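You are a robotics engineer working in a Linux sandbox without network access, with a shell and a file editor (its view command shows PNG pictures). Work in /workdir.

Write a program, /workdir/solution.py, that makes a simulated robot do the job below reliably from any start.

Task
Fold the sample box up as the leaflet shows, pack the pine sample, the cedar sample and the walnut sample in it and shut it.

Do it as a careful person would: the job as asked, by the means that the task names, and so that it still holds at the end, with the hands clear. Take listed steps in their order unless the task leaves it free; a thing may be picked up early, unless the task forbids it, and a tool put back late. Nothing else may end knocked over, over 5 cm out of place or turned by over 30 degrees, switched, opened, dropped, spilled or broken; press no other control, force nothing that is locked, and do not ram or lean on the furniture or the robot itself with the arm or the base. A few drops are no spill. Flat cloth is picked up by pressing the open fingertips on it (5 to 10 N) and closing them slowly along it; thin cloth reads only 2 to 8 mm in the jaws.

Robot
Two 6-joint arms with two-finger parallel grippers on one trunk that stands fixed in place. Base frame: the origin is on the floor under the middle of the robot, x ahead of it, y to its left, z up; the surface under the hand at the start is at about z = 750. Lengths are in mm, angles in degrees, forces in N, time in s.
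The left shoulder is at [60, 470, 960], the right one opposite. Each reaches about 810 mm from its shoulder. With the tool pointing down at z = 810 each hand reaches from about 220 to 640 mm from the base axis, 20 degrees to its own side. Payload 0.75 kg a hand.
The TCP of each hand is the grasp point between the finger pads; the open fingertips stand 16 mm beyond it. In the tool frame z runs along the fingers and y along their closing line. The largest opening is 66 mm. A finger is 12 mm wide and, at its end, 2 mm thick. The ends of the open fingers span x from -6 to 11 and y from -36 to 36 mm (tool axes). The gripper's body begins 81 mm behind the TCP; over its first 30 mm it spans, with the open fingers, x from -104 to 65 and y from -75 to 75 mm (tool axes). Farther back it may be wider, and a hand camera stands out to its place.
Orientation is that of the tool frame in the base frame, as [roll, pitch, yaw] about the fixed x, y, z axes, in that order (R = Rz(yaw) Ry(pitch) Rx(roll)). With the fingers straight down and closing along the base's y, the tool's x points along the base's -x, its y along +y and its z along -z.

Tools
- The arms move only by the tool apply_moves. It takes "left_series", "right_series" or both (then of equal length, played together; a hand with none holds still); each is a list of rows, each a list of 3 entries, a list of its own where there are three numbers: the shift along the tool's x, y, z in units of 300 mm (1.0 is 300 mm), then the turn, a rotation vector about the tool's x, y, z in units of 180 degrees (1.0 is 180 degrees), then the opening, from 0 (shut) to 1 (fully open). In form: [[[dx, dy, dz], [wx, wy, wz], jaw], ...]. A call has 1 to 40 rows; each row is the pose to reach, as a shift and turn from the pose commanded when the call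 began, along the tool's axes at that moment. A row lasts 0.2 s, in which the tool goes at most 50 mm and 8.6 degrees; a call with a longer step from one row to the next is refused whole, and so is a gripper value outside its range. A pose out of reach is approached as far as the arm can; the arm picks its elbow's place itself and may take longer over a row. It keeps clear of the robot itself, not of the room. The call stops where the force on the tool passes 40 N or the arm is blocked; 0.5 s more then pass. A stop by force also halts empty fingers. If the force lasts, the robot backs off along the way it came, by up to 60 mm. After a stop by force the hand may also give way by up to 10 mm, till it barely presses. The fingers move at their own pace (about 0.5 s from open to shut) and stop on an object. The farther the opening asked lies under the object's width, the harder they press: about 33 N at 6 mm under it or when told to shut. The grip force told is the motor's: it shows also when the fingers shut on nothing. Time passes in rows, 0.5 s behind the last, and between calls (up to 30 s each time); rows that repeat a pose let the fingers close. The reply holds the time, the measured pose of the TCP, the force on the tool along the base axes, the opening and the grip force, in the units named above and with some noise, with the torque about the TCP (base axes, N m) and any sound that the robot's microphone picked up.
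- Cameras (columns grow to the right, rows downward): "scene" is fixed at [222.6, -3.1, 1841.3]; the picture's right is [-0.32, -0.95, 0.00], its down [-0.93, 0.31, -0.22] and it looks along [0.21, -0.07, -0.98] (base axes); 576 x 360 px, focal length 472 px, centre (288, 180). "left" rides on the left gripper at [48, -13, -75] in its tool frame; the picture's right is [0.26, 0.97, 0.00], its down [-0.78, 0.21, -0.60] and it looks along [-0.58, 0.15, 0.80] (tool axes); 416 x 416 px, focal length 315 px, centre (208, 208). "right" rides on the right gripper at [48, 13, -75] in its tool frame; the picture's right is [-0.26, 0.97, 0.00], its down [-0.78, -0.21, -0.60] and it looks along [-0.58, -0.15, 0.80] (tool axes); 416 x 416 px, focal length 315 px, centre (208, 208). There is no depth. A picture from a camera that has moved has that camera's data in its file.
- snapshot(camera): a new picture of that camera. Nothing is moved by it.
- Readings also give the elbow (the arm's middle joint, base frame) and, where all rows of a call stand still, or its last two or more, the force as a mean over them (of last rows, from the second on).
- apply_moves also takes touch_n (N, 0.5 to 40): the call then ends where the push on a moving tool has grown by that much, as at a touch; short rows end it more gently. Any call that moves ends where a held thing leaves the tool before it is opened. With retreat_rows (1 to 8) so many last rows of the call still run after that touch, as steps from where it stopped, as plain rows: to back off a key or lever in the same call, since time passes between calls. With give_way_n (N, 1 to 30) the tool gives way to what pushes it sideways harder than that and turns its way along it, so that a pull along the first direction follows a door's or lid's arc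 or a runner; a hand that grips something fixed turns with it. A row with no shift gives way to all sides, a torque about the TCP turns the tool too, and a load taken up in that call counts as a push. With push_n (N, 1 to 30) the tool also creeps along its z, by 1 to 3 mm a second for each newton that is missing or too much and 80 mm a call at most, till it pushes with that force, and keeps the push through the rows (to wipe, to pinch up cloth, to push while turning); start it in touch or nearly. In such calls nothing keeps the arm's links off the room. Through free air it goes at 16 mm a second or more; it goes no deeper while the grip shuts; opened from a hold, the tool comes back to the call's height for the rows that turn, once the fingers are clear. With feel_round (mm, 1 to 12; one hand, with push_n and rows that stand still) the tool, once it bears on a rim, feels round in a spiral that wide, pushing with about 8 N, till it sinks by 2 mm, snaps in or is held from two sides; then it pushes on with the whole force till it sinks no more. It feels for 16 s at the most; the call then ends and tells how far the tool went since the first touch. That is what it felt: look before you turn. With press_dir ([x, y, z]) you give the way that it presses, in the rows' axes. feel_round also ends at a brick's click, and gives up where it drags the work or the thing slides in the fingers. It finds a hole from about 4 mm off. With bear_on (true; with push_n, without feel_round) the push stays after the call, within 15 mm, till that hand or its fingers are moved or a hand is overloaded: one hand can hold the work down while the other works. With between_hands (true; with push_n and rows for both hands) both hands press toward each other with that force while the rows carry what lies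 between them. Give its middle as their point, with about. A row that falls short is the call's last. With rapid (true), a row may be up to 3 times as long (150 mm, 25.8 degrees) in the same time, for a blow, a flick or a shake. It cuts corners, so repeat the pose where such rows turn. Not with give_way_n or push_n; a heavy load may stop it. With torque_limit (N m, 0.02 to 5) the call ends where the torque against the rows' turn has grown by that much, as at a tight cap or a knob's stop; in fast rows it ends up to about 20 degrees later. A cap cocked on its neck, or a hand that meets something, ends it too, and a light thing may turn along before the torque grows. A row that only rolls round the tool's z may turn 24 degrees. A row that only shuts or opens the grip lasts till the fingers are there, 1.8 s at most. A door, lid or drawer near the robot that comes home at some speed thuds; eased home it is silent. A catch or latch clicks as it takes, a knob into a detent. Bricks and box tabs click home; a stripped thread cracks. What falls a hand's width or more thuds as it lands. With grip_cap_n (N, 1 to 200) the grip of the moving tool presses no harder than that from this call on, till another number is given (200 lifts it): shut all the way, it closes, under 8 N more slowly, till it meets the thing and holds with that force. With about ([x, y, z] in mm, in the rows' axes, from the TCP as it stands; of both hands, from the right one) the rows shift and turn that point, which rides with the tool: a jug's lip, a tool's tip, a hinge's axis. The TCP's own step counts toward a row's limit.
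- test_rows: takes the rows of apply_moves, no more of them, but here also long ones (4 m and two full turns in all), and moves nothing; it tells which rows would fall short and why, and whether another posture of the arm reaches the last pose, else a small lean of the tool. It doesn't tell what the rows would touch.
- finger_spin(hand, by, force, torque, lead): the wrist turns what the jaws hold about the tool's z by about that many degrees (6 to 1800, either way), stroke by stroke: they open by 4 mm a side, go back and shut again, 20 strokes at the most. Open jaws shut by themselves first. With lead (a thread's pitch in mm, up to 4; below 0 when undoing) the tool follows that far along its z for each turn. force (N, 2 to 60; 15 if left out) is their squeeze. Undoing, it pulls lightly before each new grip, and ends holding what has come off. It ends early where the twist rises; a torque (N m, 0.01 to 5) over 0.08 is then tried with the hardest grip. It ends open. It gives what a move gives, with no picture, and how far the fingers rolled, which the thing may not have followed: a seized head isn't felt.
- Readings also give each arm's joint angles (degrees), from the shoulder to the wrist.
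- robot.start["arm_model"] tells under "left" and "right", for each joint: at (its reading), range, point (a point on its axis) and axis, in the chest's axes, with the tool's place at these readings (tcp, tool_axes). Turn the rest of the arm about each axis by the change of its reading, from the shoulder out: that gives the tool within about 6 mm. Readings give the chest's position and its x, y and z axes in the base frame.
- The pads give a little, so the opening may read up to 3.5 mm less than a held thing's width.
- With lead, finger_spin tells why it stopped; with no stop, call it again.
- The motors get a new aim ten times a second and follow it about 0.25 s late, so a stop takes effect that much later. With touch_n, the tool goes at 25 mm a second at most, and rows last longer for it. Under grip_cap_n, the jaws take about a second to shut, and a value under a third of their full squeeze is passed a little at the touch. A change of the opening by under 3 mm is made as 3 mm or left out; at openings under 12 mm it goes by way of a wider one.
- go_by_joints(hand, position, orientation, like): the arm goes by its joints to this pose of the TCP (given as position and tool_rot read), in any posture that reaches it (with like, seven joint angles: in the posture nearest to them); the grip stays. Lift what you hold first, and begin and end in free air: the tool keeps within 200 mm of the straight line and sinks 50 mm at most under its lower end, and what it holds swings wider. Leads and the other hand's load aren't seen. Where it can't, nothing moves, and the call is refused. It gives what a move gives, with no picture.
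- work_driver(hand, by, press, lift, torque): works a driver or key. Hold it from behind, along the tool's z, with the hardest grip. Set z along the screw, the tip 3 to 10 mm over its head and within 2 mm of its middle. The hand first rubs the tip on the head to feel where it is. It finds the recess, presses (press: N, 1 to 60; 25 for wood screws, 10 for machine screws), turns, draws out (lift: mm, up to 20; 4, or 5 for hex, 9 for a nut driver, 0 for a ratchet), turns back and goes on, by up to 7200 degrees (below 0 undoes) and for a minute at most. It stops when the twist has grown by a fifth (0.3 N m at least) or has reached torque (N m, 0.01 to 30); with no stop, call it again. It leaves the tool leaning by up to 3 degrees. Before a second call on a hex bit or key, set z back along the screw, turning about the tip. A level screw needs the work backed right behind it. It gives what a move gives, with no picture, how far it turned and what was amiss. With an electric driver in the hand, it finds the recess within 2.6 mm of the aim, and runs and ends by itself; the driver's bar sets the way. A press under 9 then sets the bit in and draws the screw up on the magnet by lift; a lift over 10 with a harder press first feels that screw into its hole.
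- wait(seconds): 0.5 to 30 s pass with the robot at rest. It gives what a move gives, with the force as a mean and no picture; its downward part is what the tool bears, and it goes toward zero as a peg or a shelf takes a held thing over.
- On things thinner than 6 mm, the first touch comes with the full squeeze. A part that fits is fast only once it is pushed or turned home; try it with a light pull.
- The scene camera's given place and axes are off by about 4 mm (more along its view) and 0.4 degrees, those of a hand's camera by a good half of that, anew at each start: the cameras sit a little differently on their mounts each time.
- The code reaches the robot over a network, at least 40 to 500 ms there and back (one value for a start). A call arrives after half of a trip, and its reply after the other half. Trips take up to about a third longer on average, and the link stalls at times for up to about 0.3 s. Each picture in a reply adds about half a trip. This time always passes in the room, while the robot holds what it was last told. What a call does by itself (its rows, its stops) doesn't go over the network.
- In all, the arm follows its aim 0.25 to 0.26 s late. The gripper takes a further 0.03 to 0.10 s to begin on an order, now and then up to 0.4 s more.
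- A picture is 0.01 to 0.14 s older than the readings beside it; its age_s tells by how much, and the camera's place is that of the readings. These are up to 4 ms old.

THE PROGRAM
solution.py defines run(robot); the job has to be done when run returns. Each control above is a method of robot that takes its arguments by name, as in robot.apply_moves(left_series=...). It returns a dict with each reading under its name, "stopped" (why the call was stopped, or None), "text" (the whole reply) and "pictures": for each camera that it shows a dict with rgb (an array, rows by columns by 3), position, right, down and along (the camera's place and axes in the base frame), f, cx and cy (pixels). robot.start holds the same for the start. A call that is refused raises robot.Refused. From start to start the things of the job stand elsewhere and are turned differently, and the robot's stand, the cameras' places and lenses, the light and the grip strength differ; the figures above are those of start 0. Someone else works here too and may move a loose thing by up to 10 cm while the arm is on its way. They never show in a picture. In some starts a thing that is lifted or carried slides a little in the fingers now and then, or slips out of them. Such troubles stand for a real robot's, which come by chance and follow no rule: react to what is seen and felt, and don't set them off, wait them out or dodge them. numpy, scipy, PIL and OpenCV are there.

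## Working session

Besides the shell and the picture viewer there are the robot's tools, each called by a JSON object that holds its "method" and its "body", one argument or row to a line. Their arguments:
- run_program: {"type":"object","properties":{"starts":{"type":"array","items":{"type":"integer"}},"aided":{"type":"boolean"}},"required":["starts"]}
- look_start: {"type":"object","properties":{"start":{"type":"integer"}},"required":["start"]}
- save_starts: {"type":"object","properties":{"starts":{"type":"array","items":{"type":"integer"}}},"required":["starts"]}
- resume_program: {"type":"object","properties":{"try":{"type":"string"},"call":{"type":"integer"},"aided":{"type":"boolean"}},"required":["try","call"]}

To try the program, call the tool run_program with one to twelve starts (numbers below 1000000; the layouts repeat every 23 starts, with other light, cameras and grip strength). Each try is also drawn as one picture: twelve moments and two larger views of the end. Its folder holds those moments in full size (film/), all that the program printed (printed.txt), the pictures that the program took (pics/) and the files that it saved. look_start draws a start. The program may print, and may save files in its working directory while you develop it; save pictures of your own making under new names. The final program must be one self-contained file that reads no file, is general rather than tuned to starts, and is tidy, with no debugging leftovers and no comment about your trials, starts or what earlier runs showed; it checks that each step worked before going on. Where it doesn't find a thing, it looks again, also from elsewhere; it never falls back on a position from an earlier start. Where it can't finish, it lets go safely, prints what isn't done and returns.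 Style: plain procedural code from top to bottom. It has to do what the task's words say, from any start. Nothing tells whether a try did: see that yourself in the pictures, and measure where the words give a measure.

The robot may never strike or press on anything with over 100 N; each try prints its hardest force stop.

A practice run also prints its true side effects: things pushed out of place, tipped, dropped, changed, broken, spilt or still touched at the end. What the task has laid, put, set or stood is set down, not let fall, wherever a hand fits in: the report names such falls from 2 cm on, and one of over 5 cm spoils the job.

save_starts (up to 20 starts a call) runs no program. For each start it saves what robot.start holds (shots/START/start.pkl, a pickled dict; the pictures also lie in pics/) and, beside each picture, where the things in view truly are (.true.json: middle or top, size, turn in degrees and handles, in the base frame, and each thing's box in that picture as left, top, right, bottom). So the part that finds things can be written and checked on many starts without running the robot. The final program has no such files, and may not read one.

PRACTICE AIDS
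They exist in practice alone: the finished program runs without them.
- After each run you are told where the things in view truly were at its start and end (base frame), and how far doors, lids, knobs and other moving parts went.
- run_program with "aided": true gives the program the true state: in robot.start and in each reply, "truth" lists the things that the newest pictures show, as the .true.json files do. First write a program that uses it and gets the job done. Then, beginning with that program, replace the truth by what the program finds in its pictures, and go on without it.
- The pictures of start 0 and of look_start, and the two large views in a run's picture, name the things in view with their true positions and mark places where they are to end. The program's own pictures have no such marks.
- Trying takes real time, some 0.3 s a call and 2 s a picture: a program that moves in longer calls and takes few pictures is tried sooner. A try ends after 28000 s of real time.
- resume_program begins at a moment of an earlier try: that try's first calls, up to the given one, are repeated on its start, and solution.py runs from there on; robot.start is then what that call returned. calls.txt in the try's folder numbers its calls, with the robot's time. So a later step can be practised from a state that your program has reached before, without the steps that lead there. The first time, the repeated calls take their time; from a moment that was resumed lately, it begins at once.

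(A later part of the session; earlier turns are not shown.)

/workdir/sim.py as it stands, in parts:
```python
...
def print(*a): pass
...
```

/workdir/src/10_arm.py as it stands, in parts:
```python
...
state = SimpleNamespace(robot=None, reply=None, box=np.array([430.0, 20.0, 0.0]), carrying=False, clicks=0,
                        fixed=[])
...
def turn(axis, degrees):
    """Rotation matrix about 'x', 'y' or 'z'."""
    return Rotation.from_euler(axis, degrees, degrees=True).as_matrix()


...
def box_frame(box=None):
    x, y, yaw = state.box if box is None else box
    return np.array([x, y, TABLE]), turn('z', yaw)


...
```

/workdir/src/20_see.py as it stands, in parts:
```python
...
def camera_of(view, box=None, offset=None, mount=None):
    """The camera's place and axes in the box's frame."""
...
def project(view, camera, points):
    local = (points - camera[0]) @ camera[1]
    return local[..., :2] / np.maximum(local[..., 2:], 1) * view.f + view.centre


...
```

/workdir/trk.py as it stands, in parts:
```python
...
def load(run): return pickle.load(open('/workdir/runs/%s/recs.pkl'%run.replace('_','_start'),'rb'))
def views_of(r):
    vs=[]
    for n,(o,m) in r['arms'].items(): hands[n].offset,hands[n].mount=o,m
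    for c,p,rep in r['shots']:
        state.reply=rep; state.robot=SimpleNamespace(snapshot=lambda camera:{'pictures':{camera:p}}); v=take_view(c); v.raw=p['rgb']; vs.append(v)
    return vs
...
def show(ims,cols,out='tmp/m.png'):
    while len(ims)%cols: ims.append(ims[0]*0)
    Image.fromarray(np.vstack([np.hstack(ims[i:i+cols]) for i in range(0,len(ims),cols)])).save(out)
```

```bash
cd /workdir; cat src/50_lid.py src/60_pack.py src/70_run.py src/dev.py body.py mk.py
```

```text
def front_grip(tip=0, jaw=None, box=None, height=0, press=10):
    """The right hand's aim for holding the front wall, with the box tipped forward about that wall's foot."""
    tipped, foot = turn('x', tip), np.array([0, -93, 0])
    return aim(foot + tipped @ [0, 5, 20 + height], tipped @ turn('x', height / 8) @ lean(0, 12, 0), jaw or 0.12, 0,
               (0, 0, 0 if jaw else -press), not jaw, box)


def take_front():
    """Takes hold of the front wall with the right hand."""
    move(right=front_grip(jaw=0.5, height=50))
    move(right=front_grip(jaw=0.5), step=20)
    settle('right')
    move(right=front_grip(), rest=2)
    check_grip('right')


def leave_front():
    move(right=front_grip(press=0))
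    move(right=front_grip(jaw=0.5), rest=2)
    move(right=front_grip(jaw=0.5, height=50))


def raise_lid():
    """Tips the box forward, gets a finger under the lid and pushes it up with the back wall."""
    rot = lean(-90, 45, -90)

    def behind(angle, radius=245):
        return aim((0, *([91.5, 4] + ray(angle)[0] * radius)), rot)

    def over(angle):
        return aim(on_panel('lid', (0, 295, -2), {'back wall': 90, 'lid': angle}), rot)

    take_front()
    move(left=[aim((0, 375, 60), rot), aim((0, 375, 7), rot)])
    move(right=[front_grip(a) for a in (4, 8)], rest=2)
    move(left=[behind(1), behind(8)], step=12)
    move(left=[behind(a) for a in (14, 20)], right=[front_grip(4), front_grip()])
    move(left=[behind(a) for a in range(28, 85, 8)] + [over(a) for a in range(5, 41, 5)])
    pause(5)
    move(left=[over(a) for a in (30, 20, 10)] + [behind(a) for a in range(84, 45, -8)] + [behind(45, 300)])
    move(left=behind(60, 380))
    leave_front()


def wing_grip(side, angle, rise, slant, jaw=None, back=0, spot=(35, 272), knob=1):
    """The left hand's aim for holding the far (1) or near (-1) wing by its faces, from the lid's free end."""
    wing = 'far wing' if side == 1 else 'near wing'
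    angles = {**folds, wing: angle, 'back wall': folds['back wall'] + rise}
    z = -np.array([side * np.sin(np.radians(slant)), np.cos(np.radians(slant)), 0])
    x = np.cross(z, [0, 0, side * knob])
    x *= np.sign(x[0] * side * knob)
    rot = panel_frame(wing, angles)[1] @ np.array([x, np.cross(z, x), z]).T
    return aim(on_panel(wing, [side * (81.6 + spot[0]), spot[1] + back, 1.5], angles), rot, jaw or 0.045, 0,
               shut=not jaw)


def fold_wing(side):
    """Takes a wing by its faces and twists it in so far that it springs back to square."""
    rise = (58 if side == 1 else 50) - folds['back wall'] - folds['lid']
    now = folds[SIDES[side] + ' wing']

    def grip(angle, jaw=None, back=0):
        return wing_grip(side, angle, rise * (angle - now) / (150 - now), 30, jaw, back, knob=-side)

    take_front()
    move(left=[raised(grip(max(45, now), 0.6, 130), 30), grip(max(45, now), 0.6, 110), grip(now, 0.6, 50)])
    move(left=grip(now, 0.6), step=15)
    settle('left')
    move(left=grip(now), rest=2)
    check_grip('left')
    move(left=[grip(a) for a in np.linspace(now, 155, 20)[1:]])
    pause(6)
    move(left=[grip(135), grip(110)])
    move(left=grip(100, 0.5), rest=2)
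    move(left=grip(95, 0.5, 50), step=15)
    move(left=grip(70, 0.5, 130))
    leave_front()


def fold_flap():
    """Takes the flap by its faces and folds it to square; it is to stay springy, since that holds the lid shut."""
    def grip(angle, low, jaw=None, back=0):
        wall, lid = folds['back wall'] * (1 - low) + 8 * low, folds['lid'] * (1 - low) + 6 * low
        return aim(on_panel('flap', (0, 330 + back, 1.5), {'back wall': wall, 'lid': lid, 'flap': angle}),
                   lean(-90, 90 - wall - lid - angle, 0), jaw or 0.045, 0, shut=not jaw)

    take_front()
    move(left=[raised(grip(20, 0, 0.7, 90), 30), grip(10, 0, 0.7, 80), grip(0, 0, 0.7, 45)])
    move(left=grip(0, 0, 0.7), step=15)
    move(left=grip(0, 0), rest=2)
    check_grip('left')
    move(left=[grip(108 * share, share) for share in np.linspace(0, 1, 10)])
    pause(6)
    move(left=[grip(a, (108 - a) / -48 + 1) for a in (92, 76, 60)])
    move(left=grip(60, 0, 0.7), rest=2)
    move(left=grip(60, 0, 0.7, 70))
    leave_front()


def shift_box(new):
    """Takes the box by its front wall and draws it to a new place."""
    take_front()
    move(right=[front_grip(press=1), front_grip(box=new, press=1)], step=12, swing=3)
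    move(right=front_grip(box=new))
    state.box = np.array(new, float)
    leave_front()


def inside(x, y, z, jaw=None, push=0):
    """The right hand's aim over the box's floor; without a jaw it holds a sample."""
    return aim((x, y, z), lean(90, 20, 90), jaw or 0.56, push=(0, 0, -push), shut=not jaw)


def pack(place, slot):
    """Takes a sample, given by its middle and direction, across its width and sets it down in the box."""
    heading = place[2] % 180
    rot = lean(heading, 20, heading)

    def over(z, jaw=None):
        return room_aim([*place[:2], TABLE + z], rot, jaw or 0.56, shut=not jaw)

    move(right=over(110, 1)); take_view('right'); record('hover')
    move(right=over(36, 0.85), step=20); settle('right')
    move(right=over(16, 0.85), step=10)
    move(right=over(16), rest=2)
    state.carrying = True
    move(right=[over(20), over(52)], step=12); take_view('right'); record('held')
    move(right=[inside(slot, -170, 80), inside(slot, 4, 80), inside(slot, 4, 50)], step=20); settle('right')
    move(right=[inside(slot, 4, 25), inside(slot, 4, 19, push=3)], step=8, rest=1)
    state.carrying = False
    move(right=inside(slot, 4, 19))
    move(right=inside(slot, 4, 19, 0.7), rest=2)
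    move(right=[inside(slot, 4, 38, 0.7), inside(slot * 0.9, 0, 48, 0.85), inside(slot * 0.9, -10, 100, 0.85)], step=15)


def make_room():
    """Spreads the two outer samples with the backs of the fingers."""
    move(right=[inside(0, 4, 70, 0.1), inside(0, 4, 19, 0.1)], step=20)
    move(right=[inside(0, 4, 19, jaw) for jaw in np.linspace(0.2, 0.66, 5)], rest=1)
    move(right=[inside(0, 4, 36, 0.55), inside(0, -10, 100, 0.6)], step=20)


def shut_lid():
    """Brings the lid over with one hand, while the other first backs the box and then tucks the flap in."""
    def behind(wall, lid, out, tilt, jaw=0.0):
        place = on_panel('lid', (0, 142.6 + out, -1), {'back wall': wall, 'lid': lid})
        return aim(place, lean(-90, tilt, 0), jaw, -1)

    def corner(lid, gap=0, push=0):
        rear = np.array([0, 94 + gap, 41])
        line = on_panel('lid', [(0, 142.6 + out, -1) for out in np.arange(20, 80, 0.25)], {'back wall': 90, 'lid': lid})
        upper = line[np.abs(np.linalg.norm(line - rear, axis=1) - OPENING).argmin()]
        return aim(upper, lean(-90, np.degrees(np.arctan2(upper[2] - rear[2], rear[1] - upper[1])), 0), 1.0, -1,
                   (0, -push, 0))

    def stop(y=-94, z=26, push=0):
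        return aim((0, y, z), lean(90, 50, 90), 0.8, push=(0, 0, -push))

    def tuck(lid, flap, out=26, gap=0):
        place = on_panel('flap', (0, 316 + out, -gap), {'back wall': 90, 'lid': lid, 'flap': flap})
        return stop(place[1] - 3, place[2])

    wall, lid = folds['back wall'], folds['lid']
    move(right=[stop(-125, 90), stop(-110), stop()], step=20)
    start = on_panel('lid', (0, 300, -22))
    move(left=[aim(start + [0, 90, 230], lean(-90, 25, -30)), aim(start + [0, 70, 110], lean(-90, 45, 0)), aim(start + [0, 60, 0], lean(-90, 55, 0))])
    move(left=[behind(a, lid, 157, 55) for a in np.linspace(wall, 90, 9)])
    move(left=[behind(90, 25, 125, 55), behind(90, 32, 90, 52, 0.5), corner(38, 8)], step=15)
    move(left=[corner(44, 6), corner(50, 3), corner(56), corner(62), corner(66)], step=6)
    move(right=[stop(-125), stop(-130, 105), tuck(66, 60, gap=10)], step=20)
    move(right=[tuck(66, c) for c in (60, 75, 90, 105, 118)], step=6)
    move(right=[tuck(b, 120) for b in (69, 72, 75)], left=[corner(b) for b in (69, 72, 75)], step=6)
    move(right=[tuck(b, 120, r) for b, r in ((78, 23), (81, 15))], left=[corner(b) for b in (78, 81)], step=6)
    move(right=[stop(-110, 65), stop(-110, 90)], step=10)
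    move(right=[stop(-70, 95), stop(-70, 58, 10)], left=[corner(81), corner(88)], step=8)
    pause(8)
    move(left=corner(85, 6)); let_off('left'); let_off('right')


# ---------------------------------------------------------------- the job

def back_off():
    """Lets go of the card, draws the fingers back along their length and lifts them."""
    for name, hand in hands.items():
        for _ in range(3):
            adopt_aim(hand)
            tip, rot, jaw = hand.aim.tip, hand.aim.rot, state.reply[name + '_width'] / OPENING
            if tip[2] > TABLE + 200:
                break
            jaw = min(1, jaw + 0.25) if hand.aim.shut else jaw
            back = tip - rot[:, 2] * 45
            try:
                move(**{name: room_aim(tip, rot, jaw)}, rest=2, grip_cap_n=200)
                move(**{name: [room_aim(back, rot, jaw), room_aim(back + [0, 0, 70], rot, jaw)]}, step=12)
                break
            except Trouble as trouble:
                print(trouble)


def work(what, done, step, place, *guesses):
    """Does a step, and looks at what came of it, until it is done."""
    for _ in range(5):
        if done():
            return
        state.step = what  # dev
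        try:
            place_box(place, [10, 12, 4])
            step()
        except Trouble as trouble:
            print('%s: %s' % (what, trouble))
            back_off()
        look(*guesses)
    if not done():
        raise Trouble('%s did not work' % what)


def fold_tray():
    for side, name in SIDES.items():
        wall = name + ' side'
        work('raising the ' + wall, lambda: folds[wall] > 79, lambda: fold_side(side), TRAY_PLACE,
             spread(3, {wall: (0, 130)}), *[spread(3, {'%s %s ear' % (name, end): (-60, 15)}) for end in ENDS.values()])
    for end in ENDS:
        for side in (-1, 1):
            wall, ear = SIDES[side] + ' side', '%s %s ear' % (SIDES[side], ENDS[end])
            work('folding the ' + ear, lambda: folds[ear] > 76, lambda: fold_ear(side, end), TRAY_PLACE,
                 spread(3, {wall: (45, 110)}), spread(3, {ear: (-60, 160)}))
    work('raising the front wall', lambda: folds['front wall'] > 33, raise_front, TRAY_PLACE,
         spread(5, {'front wall': (0, 90), 'inner wall': (0, 45)}))
    work('locking the front wall', lambda: folds['front wall'] > 82 and (state.clicks > 1 or folds['inner wall'] > 84),
         lock_front, TRAY_PLACE, spread(5, {'front wall': (30, 95), 'inner wall': (15, 90)}))
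    state.fixed = ['far side', 'near side', 'far front ear', 'near front ear', 'front wall', 'inner wall']
    folds.update(dict.fromkeys(state.fixed, 90.0))


def fold_lid():
    lid = spread(4, {'back wall': (0, 64), 'lid': (0, 36)})
    work('raising the lid', lambda: folds['back wall'] > 25 or folds['far wing'] > 40, raise_lid, TRAY_PLACE, lid)
    for side, name in SIDES.items():
        wing = name + ' wing'
        work('folding the ' + wing, lambda: folds[wing] > 82, lambda: fold_wing(side), WING_PLACE,
             lid, spread(4, {wing: (-8, 120)}), spread(4, {'flap': (-32, 32)}))
    work('folding the flap', lambda: folds['flap'] > 45, fold_flap, WING_PLACE, lid, spread(4, {'flap': (-32, 100)}))

import pickle, os
np.set_printoptions(suppress=True,precision=1,linewidth=200)
state.calls=0; state.verbose=True
import sys,traceback
def log(*a):
    with open('log.txt','a') as f: print(*a,file=f)
def trace(rows):
    r=state.reply
    extra=[l[:150] for l in r['text'].split('\n') if not l.startswith(('t:','left_','right_','chest','left joints','right joints','stops so'))]
    o,ax=box_frame(); fr=sys._getframe(1)
    while fr.f_code.co_name in('send','move','travel'): fr=fr.f_back
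    out='#%d %.0fs %s'%(state.calls,r['t'],fr.f_code.co_name)
    for n,h in hands.items():
        F=np.array(r[n+'_force'])@ax
        if n not in rows and np.linalg.norm(h.aim.push)<1: continue
        t=tip_now(h,h.aim.finger)
        out+=' | %s%s %s e%s F%s %.0f w%.1f/%.0f'%(n[0],'' if n in rows else '*',t.round().astype(int),t-(h.aim.tip-o)@ax,F.round().astype(int),np.linalg.norm(F),r[n+'_width'],r[n+'_finger_force'])
    out=re.sub(' +',' ',out).replace('[ ','[')
    log(out,*extra)
    if state.verbose or [l for l in extra if 'left the tool' not in l]: print(out,*extra)
def guarded(f):
    try: f()
    except Exception as e: print('FAILED',state.calls,[x.name for x in traceback.extract_tb(e.__traceback__)][1:],repr(e)[:120])
SHOTS=[];RECS=[]
class Wrap:
    def __init__(s,r): s.r=r; s.Refused=r.Refused; s.start=r.start
    def __getattr__(s,k):
        def f(**kw):
            state.calls+=1; r=getattr(s.r,k)(**kw)
            if k=='snapshot': SHOTS.append((kw['camera'],r['pictures'][kw['camera']],{k:v for k,v in state.reply.items() if k.startswith(('left_','right_'))},r.get('truth')))
            return r
        return f
def things(r):
    t=r.get('truth',[]); t=t['things'] if isinstance(t,dict) else t
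    T={x['name'].replace('sample box ',''):x for x in t}
    if 'sample box' in T and not('back wall' in T and 'lid' in T):
        b=T['sample box'];S=state.__dict__.setdefault('seen',{});ob=[]
        for k,p in(('lid',(0,229.3,1.5)),('flap',(0,336.5,1.5)),('far wing',(101.7,233,1.5)),('near wing',(-101.7,233,1.5))):
            if NAMES[k] in T: ob.append((k,p,(np.array(T[NAMES[k]]['centre'])-b['centre'])@turn('z',b['yaw'])+[0,0,1.5],T[NAMES[k]]))
        def ms(x):
            a={'back wall':x[0],'lid':x[1]};r=[(x[0]-S.get('back wall',0))*.01,(x[1]-S.get('lid',0))*.01]
            for k,p,c,t in ob:
                r+=list((on_panel(k,p,{**a,k:t['now']})-c)[1:])
                if 'wing' in k: r+=[30*((np.degrees(np.arctan2(*(np.array(t['axis'])@turn('z',b['yaw']))[:0:-1]))-x[0]-x[1]+90)%180-90)]
            for i,k in enumerate(a):
                if k in T: r.append(50*(x[i]-T[k]['now']))
            return r
        if ob:
            x=least_squares(ms,[S.get('back wall',0),S.get('lid',0)]).x
            T.setdefault('back wall',{'now':round(x[0],1)});T.setdefault('lid',{'now':round(x[1],1)})
    state.__dict__.setdefault('seen',{}).update({k:v['now'] for k,v in T.items() if 'now' in v})
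    return T
def truth(*cams):
    T={}
    for c in cams or('scene',): T.update(things(state.robot.snapshot(camera=c)))
    b=T.get('sample box',{})
    new={''.join(w[0] for w in k.split()):round(v['now']) for k,v in T.items() if 'now' in v}
    old=state.__dict__.setdefault('told',{})
    ch={k:v for k,v in sorted(new.items()) if abs(v-old.get(k,0))>=2}; old.update(ch)
    print('  T',*[int(c) for c in b.get('centre',[])],b.get('yaw'),b.get('tilt'),' '.join('%s=%d'%kv for kv in ch.items()))
    return T
def save(tag,quiet=False):
    pickle.dump(({k:v for k,v in vars(state).items() if k not in('robot','reply')}|{'folds':folds},hands),open('state_%s.pkl'%tag,'wb'))
    if not quiet: print('SAVED',tag,'call',state.calls)
def begin(robot):
    state.robot=Wrap(robot); state.reply=robot.start
< truncated lines 312-315 >
...onds=.5)
    else:
        for n in('left','right'): hands[n]=make_hand(n,robot.start); adopt_pose(hands[n])
NAMES={k:k.replace('far','right').replace('near','left').replace('wing','lid wing').replace('flap','lid flap') for k in PANELS}
def true_folds(*cams):
    T={}
    for c in cams or('scene',): T.update(things(state.robot.snapshot(camera=c)))
    return {k:state.seen[v] for k,v in NAMES.items() if v in state.seen}
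def true_box():
    b=things(state.robot.snapshot(camera='scene'))['sample box']; return np.array([*b['centre'][:2],b['yaw']])
def anchor(): state.anchor=state.box-true_box()
def cheat():
    state.box=true_box()+state.anchor; folds.update(true_folds())
def keep(tag,*names):
    vs=[take_view(n) for n in names]; T=true_folds('scene',*names)
    pickle.dump((vs,state.box,true_box()+state.anchor,{**folds,**T},hands),open('view_%s.pkl'%tag,'wb'))
def front(tag=''):
    T={}
    for c in('scene','left','right'): T.update(things(state.robot.r.snapshot(camera=c))); state.calls+=1
    f={k:T[v]['now'] for k,v in NAMES.items() if v in T}; b=T.get('sample box')
    a={k:f.get(k,np.nan) for k in('front wall','wall top','inner wall')}
    print('  ',tag,state.calls,*a.values(),'ears',f.get('near front ear'),f.get('far front ear'),'sides',f.get('near side'),f.get('far side'),'tab',on_panel('inner wall',(0,-201,1.5),a)[1:] if np.isfinite(list(a.values())).all() else '','moved',np.array([*b['centre'][:2],b['yaw']])+state.anchor-state.box if b else '')
def where(panel,flat):
    T=things(state.robot.snapshot(camera='scene'))
    if NAMES[panel] in T:
        o,ax=box_frame(); print('  model-truth',panel,on_panel(panel,flat)-(T[NAMES[panel]]['centre']+np.array([*state.anchor[:2],0])-o)@ax)
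def resync(*ns):
    for n in ns: adopt_aim(hands[n]); travel(n,raised(hands[n].aim,1))
def true_samples():
    T={}
    for c in('scene','right'): T.update(things(state.robot.snapshot(camera=c)))
    return {k.split()[0]:np.array([*v['centre'][:2],v['yaw']])+state.anchor*[1,1,0] for k,v in T.items() if k.endswith(' sample')}
ab=lambda k:''.join(w[0] for w in k.split())
def record(tag,share=None):
    T={}
    if tag not in('hover','held') and 'truth' in state.robot.start: T.update(things(state.robot.r.snapshot(camera='scene'))); state.calls+=1
    for c,p,r,t in SHOTS: T.update(things({'truth':t or []}))
    f={k:T[v]['now'] for k,v in NAMES.items() if v in T}
    b=T.get('sample box'); tb=None if b is None else np.array([*b['centre'][:2],b['yaw']])
    S={k.split()[0]:np.array([*v['centre'],v['yaw'],v['tilt']]) for k,v in T.items() if k.endswith(' sample')}
    state.__dict__.setdefault('samples',{}).update(S)
    if tb is not None and tag=='look' and not hasattr(state,'anchor'): state.anchor=state.box-tb
    RECS.append(dict(tag=tag,step=getattr(state,'step',''),call=state.calls,shots=[s[:3] for s in SHOTS],est=(state.box.copy(),dict(folds)),share=share,box=tb,folds=f,samples=S,anchor=getattr(state,'anchor',None),arms={n:(h.offset,h.mount) for n,h in hands.items()}))
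    SHOTS.clear(); pickle.dump(RECS,open('recs.pkl','wb'))
    if tag!='look': return
    old=state.__dict__.setdefault('told',{})
    if 'wall top' in f and 'inner wall' in f: f={**f,'inner wall':(f['wall top']+f['inner wall'])/2}
    ch=[k for k,v in folds.items() if abs(v-old.get(k,0))>=3 or abs(v-f.get(k,v))>5]; old.update({k:folds[k] for k in ch})
    e='' if tb is None or np.all(np.abs(state.box-state.anchor-tb)<[3,3,1.2]) else 'e%s'%(state.box-state.anchor-tb).round()
    line='%d %s %.2f %d,%d,%.0f %s '%(state.calls,ab(getattr(state,'step','')),share,*state.box,e)+' '.join('%s=%d%s'%(ab(k),round(folds[k]),'(%d)'%round(f[k]) if abs(folds[k]-f.get(k,folds[k]))>3 else '') for k in ch)
    log('==',line); print(line); save(str(state.calls),True)
def run(robot):
    begin(robot); state.verbose=False; guarded(job)
def job():
    state.clicks=2
    fold_tray(); fold_lid()
    place_box(PACK_PLACE,[8,8,3])
    for t in((400,-260),(520,-260)):
        move(right=view_aim('right',t,400,lean(0,0,20)),step=40,swing=8); take_view('right')
    record('samples')
    for k,slot in(('pine',38),('cedar',-38),('walnut',0)):
        state.step=k
        if k=='walnut': make_room(); look()
        s=state.samples[k]; pack([s[0]+state.anchor[0],s[1]+state.anchor[1],s[3]],slot); look()
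    shut_lid(); look(spread(4,{'back wall':(70,94),'lid':(50,94)}))
import sys,glob
s=''.join(open(f).read() for f in sorted(glob.glob('src/[0-9]*.py')))+open('src/dev.py').read()
s+='SAVED=%r\n'%(open(sys.argv[1],'rb').read() if len(sys.argv)>1 else None)+open('body.py').read()
open('solution.py','w').write(s);compile(s,'solution.py','exec')
```

```bash
cd /workdir; cat trk.py off.py; cat > tmp/v1.py <<'E'
import pickle,numpy as np,cv2
R=pickle.load(open('runs/071_start9/recs.pkl','rb'))
ims=[]
for r in R:
    print(r['tag'],r['step'],r['call'],[s[0] for s in r['shots']],{k:v.round(1) for k,v in r['samples'].items()} if r['tag']!='look' else '')
    if r['tag'] in('samples','hover','held'):
        ims+=[s[1]['rgb'] for s in r['shots'] if s[0]=='right']
while len(ims)%4: ims.append(ims[0]*0)
cv2.imwrite('tmp/a.png',np.vstack([np.hstack(ims[i:i+4]) for i in range(0,len(ims),4)])[...,::-1])
E
python3 tmp/v1.py
```

```text
exec(open('/workdir/off.py').read())
import time
from PIL import Image
def log(*a): pass
def load(run): return pickle.load(open('/workdir/runs/%s/recs.pkl'%run.replace('_','_start'),'rb'))
def views_of(r):
    vs=[]
    for n,(o,m) in r['arms'].items(): hands[n].offset,hands[n].mount=o,m
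    for c,p,rep in r['shots']:
        state.reply=rep; state.robot=SimpleNamespace(snapshot=lambda camera:{'pictures':{camera:p}}); v=take_view(c); v.raw=p['rgb']; vs.append(v)
    return vs
def overlay(v,cam=None,sc=2,txt='',ang=None):
    im=cv2.resize(np.ascontiguousarray(v.raw).astype('uint8'),None,fx=sc,fy=sc,interpolation=cv2.INTER_CUBIC)
    e=edges_in_view(v,cam or v.camera,pose_box(ang or folds))
    for f in(0,1):
        for p,h in zip(e.pixels[f][e.seen[f]],EDGES.hinge[e.seen[f]]): cv2.circle(im,tuple(np.int32(((p+.5)*sc-.5)*16)),10,(0,255,0) if h==0 else (0,200,255),-1,cv2.LINE_AA,4)
    c=cv2.findContours(cv2.resize(v.free,None,fx=sc,fy=sc,interpolation=0),cv2.RETR_LIST,cv2.CHAIN_APPROX_SIMPLE)[0]; cv2.drawContours(im,c,-1,(255,0,255),1)
    cv2.putText(im,txt,(3,14),0,.5,(0,255,255),1); return im
def show(ims,cols,out='tmp/m.png'):
    while len(ims)%cols: ims.append(ims[0]*0)
    Image.fromarray(np.vstack([np.hstack(ims[i:i+cols]) for i in range(0,len(ims),cols)])).save(out)
import glob,pickle
exec(''.join(open(f).read() for f in sorted(glob.glob('/workdir/src/[0-9]*.py'))))
np.set_printoptions(suppress=True,precision=1,linewidth=200)
state.reply=pickle.load(open('/workdir/shots/0/start.pkl','rb'))
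for n in('left','right'): hands[n]=make_hand(n,state.reply); adopt_pose(hands[n])
def trace(r): pass
def reach(n,g):
    h=hands[n];tcp=g.tip-g.rot@fingertip(g.jaw,g.finger);d=np.linalg.norm(tcp-200*g.rot[:,2]-[60,470*h.sign,960])
    try: return round(d),np.degrees(posture(h,g)).round().astype(int)
    except Trouble: return round(d),'X'
look folding the near front ear 319 ['left', 'right'] 
look raising the lid 338 ['left', 'right'] 
look folding the far wing 351 ['left', 'right'] 
look folding the far wing 377 ['left', 'right'] 
look folding the near wing 402 ['left', 'right'] 
look folding the flap 422 ['left', 'right'] 
look folding the flap 436 ['left', 'right'] 
samples folding the flap 441 ['right', 'right'] {'pine': array([ 336., -298.,  763.,  -63.,    0.]), 'cedar': array([ 478., -308.,  763.,  -90.,    0.]), 'walnut': array([ 557., -262.,  763., -119.,    0.])}
hover pine 443 ['right'] {'pine': array([ 336., -298.,  763.,  -63.,    0.]), 'cedar': array([ 478., -308.,  763.,  -90.,    0.]), 'walnut': array([ 557., -262.,  763., -119.,    0.])}
held pine 450 ['right'] {'pine': array([ 336., -299.,  800.,  -63.,    0.]), 'cedar': array([ 478., -308.,  763.,  -90.,    0.]), 'walnut': array([ 557., -262.,  763., -119.,    0.])}
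look pine 463 ['left', 'right'] 
hover cedar 465 ['right'] {'pine': array([437.,  45., 766., -90.,   0.]), 'cedar': array([ 478., -308.,  763.,  -90.,    0.]), 'walnut': array([ 557., -262.,  763., -119.,    0.])}
held cedar 472 ['right'] {'pine': array([437.,  45., 766., -90.,   0.]), 'cedar': array([ 479., -309.,  799.,  -90.,    0.]), 'walnut': array([ 557., -262.,  763., -119.,    0.])}
look cedar 483 ['left', 'right'] 
look walnut 490 ['left', 'right'] 
hover walnut 492 ['right'] {'pine': array([447.,  46., 766., -87.,   0.]), 'cedar': array([349.,  46., 766., -94.,   0.]), 'walnut': array([ 557., -262.,  763., -119.,    0.])}
held walnut 499 ['right'] {'pine': array([447.,  46., 766., -87.,   0.]), 'cedar': array([349.,  46., 766., -94.,   0.]), 'walnut': array([ 555., -263.,  798., -119.,    0.])}
look walnut 512 ['left', 'right'] 
look walnut 531 ['left', 'right'] 
```

View /workdir/tmp/a.png

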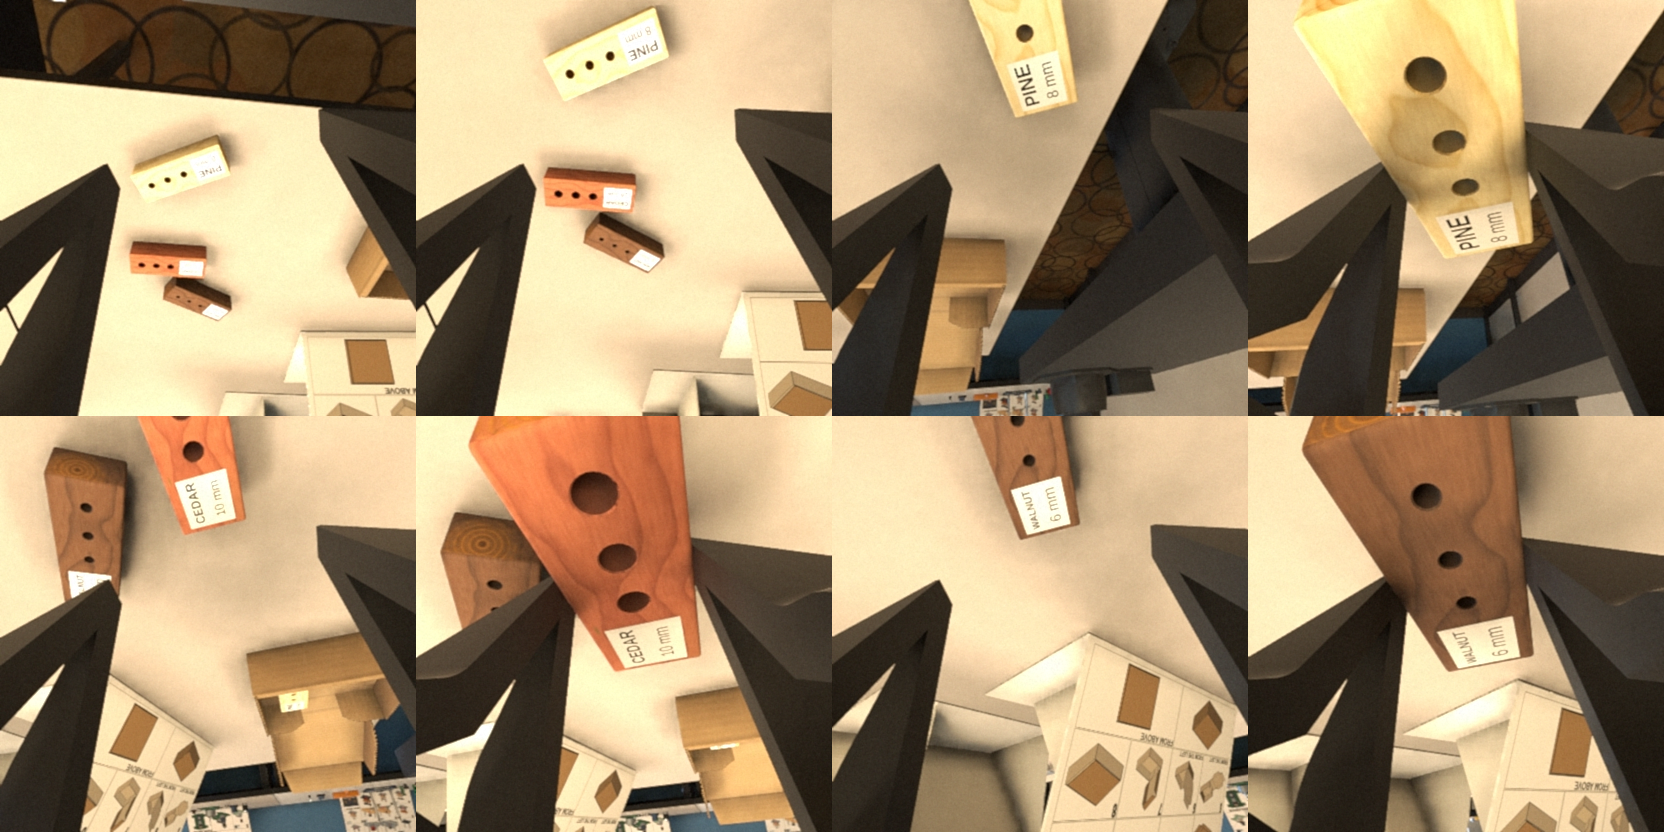

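```bash
cd /workdir; cat > tmp/v2.py <<'E'
import pickle,numpy as np,cv2,json,glob
ims=[]
for s in range(23):
    d=pickle.load(open('shots/%d/start.pkl'%s,'rb'))
    im=cv2.resize(d['pictures']['right']['rgb'],(260,260),interpolation=cv2.INTER_AREA); cv2.putText(im,str(s),(3,14),0,.5,(0,255,255),1); ims.append(im)
while len(ims)%6: ims.append(ims[0]*0)
cv2.imwrite('tmp/a.png',np.vstack([np.hstack(ims[i:i+6]) for i in range(0,len(ims),6)])[...,::-1])
for s in range(23):
    T={}
    for f in glob.glob('shots/%d/pics/*.true.json'%s)+glob.glob('shots/%d/*.true.json'%s):
        t=json.load(open(f)); t=t['things'] if isinstance(t,dict) else t
        for x in t: T[x['name']]=x
    print(s,[(k[:6],*np.round(T[k]['centre'][:2]).astype(int).tolist(),round(T[k].get('yaw',0))) for k in sorted(T) if k.endswith(' sample') or not k.startswith('sample box')])
E
python3 tmp/v2.py
```

```text
0 [('cedar ', 509, -255, -90), ('pine s', 325, -287, -91), ('walnut', 571, -342, -80)]
1 [('cedar ', 467, -335, -108), ('pine s', 374, -253, -72), ('walnut', 547, -300, -84)]
2 [('cedar ', 476, -330, -95), ('pine s', 369, -282, -70), ('walnut', 563, -276, -79)]
3 [('cedar ', 447, -291, -92), ('pine s', 365, -332, -92), ('walnut', 576, -228, -76)]
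4 [('cedar ', 428, -296, -67), ('pine s', 338, -282, -108), ('walnut', 570, -284, -88)]
5 [('cedar ', 462, -292, -87), ('pine s', 358, -317, -94), ('walnut', 594, -193, -91)]
6 [('cedar ', 484, -326, -90), ('pine s', 309, -184, -80), ('walnut', 587, -314, -108)]
7 [('cedar ', 439, -285, -111), ('pine s', 334, -297, -104), ('walnut', 590, -323, -52)]
8 [('cedar ', 440, -281, -108), ('pine s', 316, -282, -103), ('walnut', 534, -278, -90)]
9 [('cedar ', 478, -308, -90), ('pine s', 336, -298, -63), ('walnut', 557, -262, -119)]
10 [('cedar ', 449, -342, -102), ('pine s', 345, -292, -109), ('walnut', 571, -330, -74)]
11 [('cedar ', 502, -342, -120), ('pine s', 342, -305, -108), ('walnut', 602, -254, -96)]
12 [('cedar ', 454, -314, -83), ('pine s', 354, -311, -85), ('walnut', 572, -326, -118)]
13 [('cedar ', 463, -239, -94), ('pine s', 355, -329, -91), ('walnut', 566, -263, -99)]
14 [('cedar ', 467, -294, -62), ('pine s', 371, -297, -70), ('walnut', 588, -279, -114)]
15 [('cedar ', 508, -316, -121), ('pine s', 362, -259, -61), ('walnut', 589, -198, -86)]
16 [('cedar ', 418, -266, -74), ('pine s', 329, -266, -115), ('walnut', 557, -261, -75)]
17 [('cedar ', 474, -278, -87), ('pine s', 400, -302, -76), ('walnut', 539, -311, -81)]
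18 [('cedar ', 536, -317, -87), ('pine s', 316, -256, -90), ('walnut', 613, -305, -107)]
19 [('cedar ', 440, -309, -89), ('pine s', 372, -276, -93), ('walnut', 577, -272, -76)]
20 [('cedar ', 494, -246, -91), ('pine s', 394, -252, -98), ('walnut', 588, -267, -116)]
21 [('cedar ', 478, -281, -123), ('pine s', 333, -211, -111), ('walnut', 597, -329, -74)]
22 [('cedar ', 481, -254, -55), ('pine s', 391, -268, -98), ('walnut', 583, -164, -83)]
```

View /workdir/tmp/a.png

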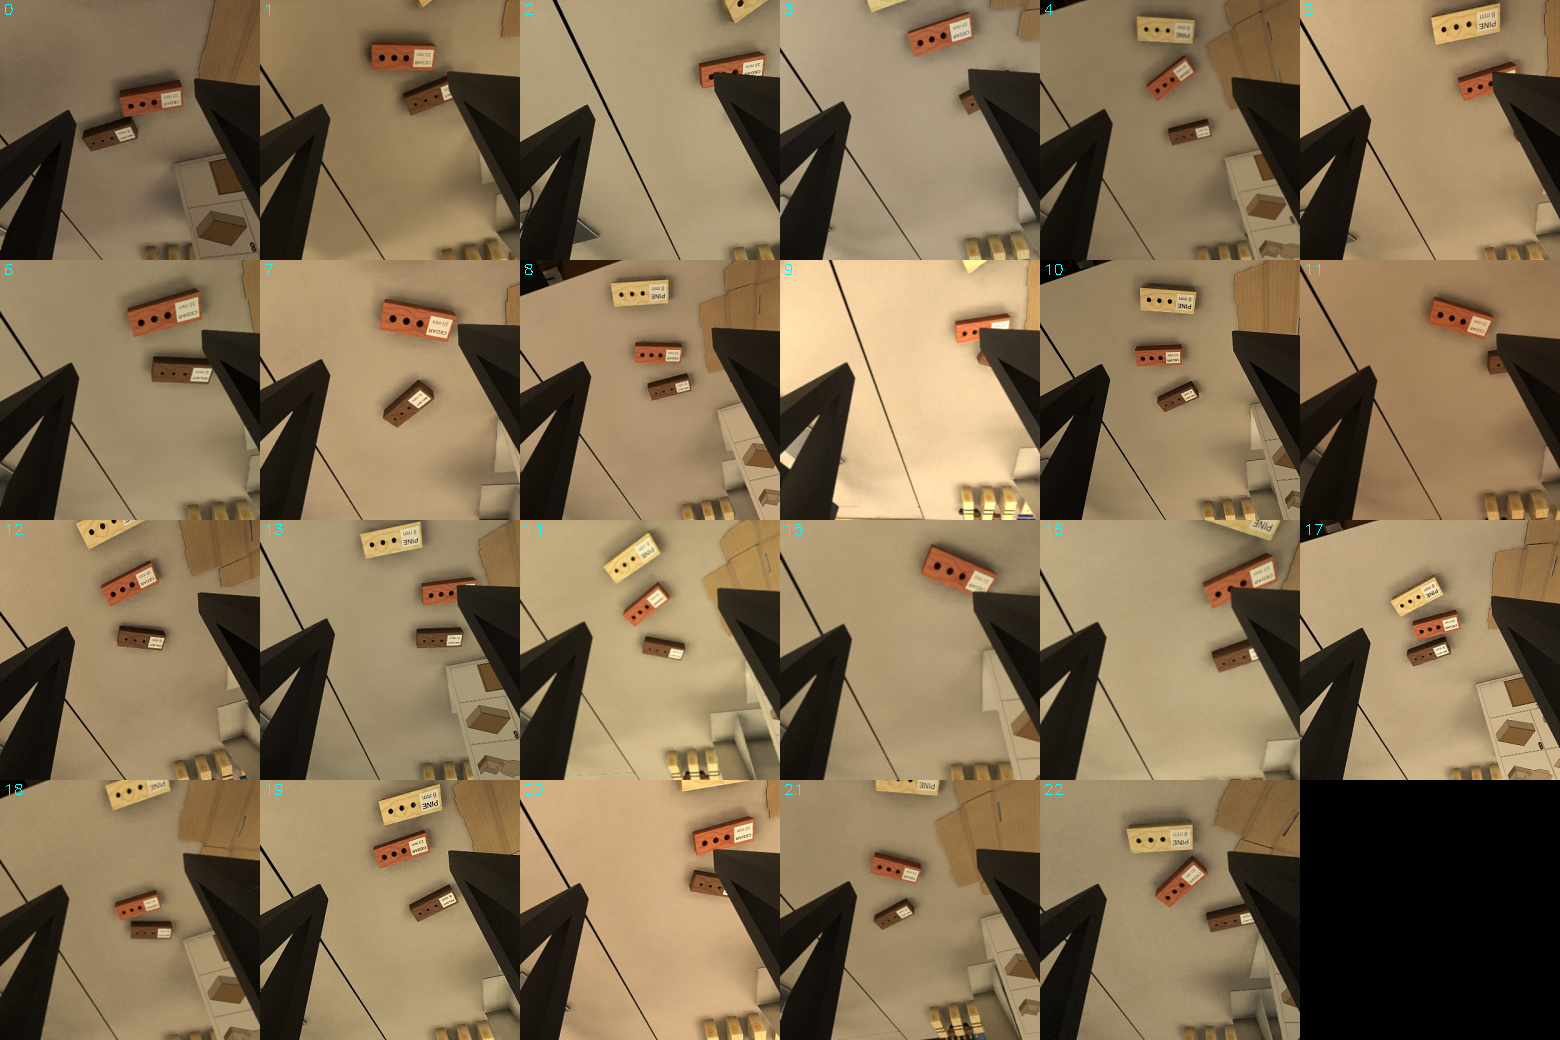

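```bash
cd /workdir; cat > tmp/v3.py <<'E'
exec(open('trk.py').read())
R=load('071_9')
r=[r for r in R if r['tag']=='samples'][0]
state.box=r['est'][0]; vs=views_of(r); ims=[]
for v in vs:
  cam=camera_of(v); o,ax=box_frame()
  for k,s in r['samples'].items():
    u,w=np.meshgrid(np.arange(-70,70,.25),np.arange(-35,35,.25))
    P=np.stack([u,w,u*0+13],-1)@turn('z',s[3]).T+s[:3]+[*r['anchor'][:2],0]
    px=project(v,cam,(P-o)@ax)
    im=cv2.remap(v.raw,px[...,0].astype('f4'),px[...,1].astype('f4'),cv2.INTER_CUBIC)
    cv2.rectangle(im,(80,64),(480,216),(0,255,0),1)
    for x in range(80,481,40): cv2.line(im,(x,216),(x,226),(0,0,255),1)
    ims.append(im)
show(ims,3,'tmp/a.png'); print(r['anchor'])
E
python3 tmp/v3.py
```

```text
[0.6 1.1 0. ]
```

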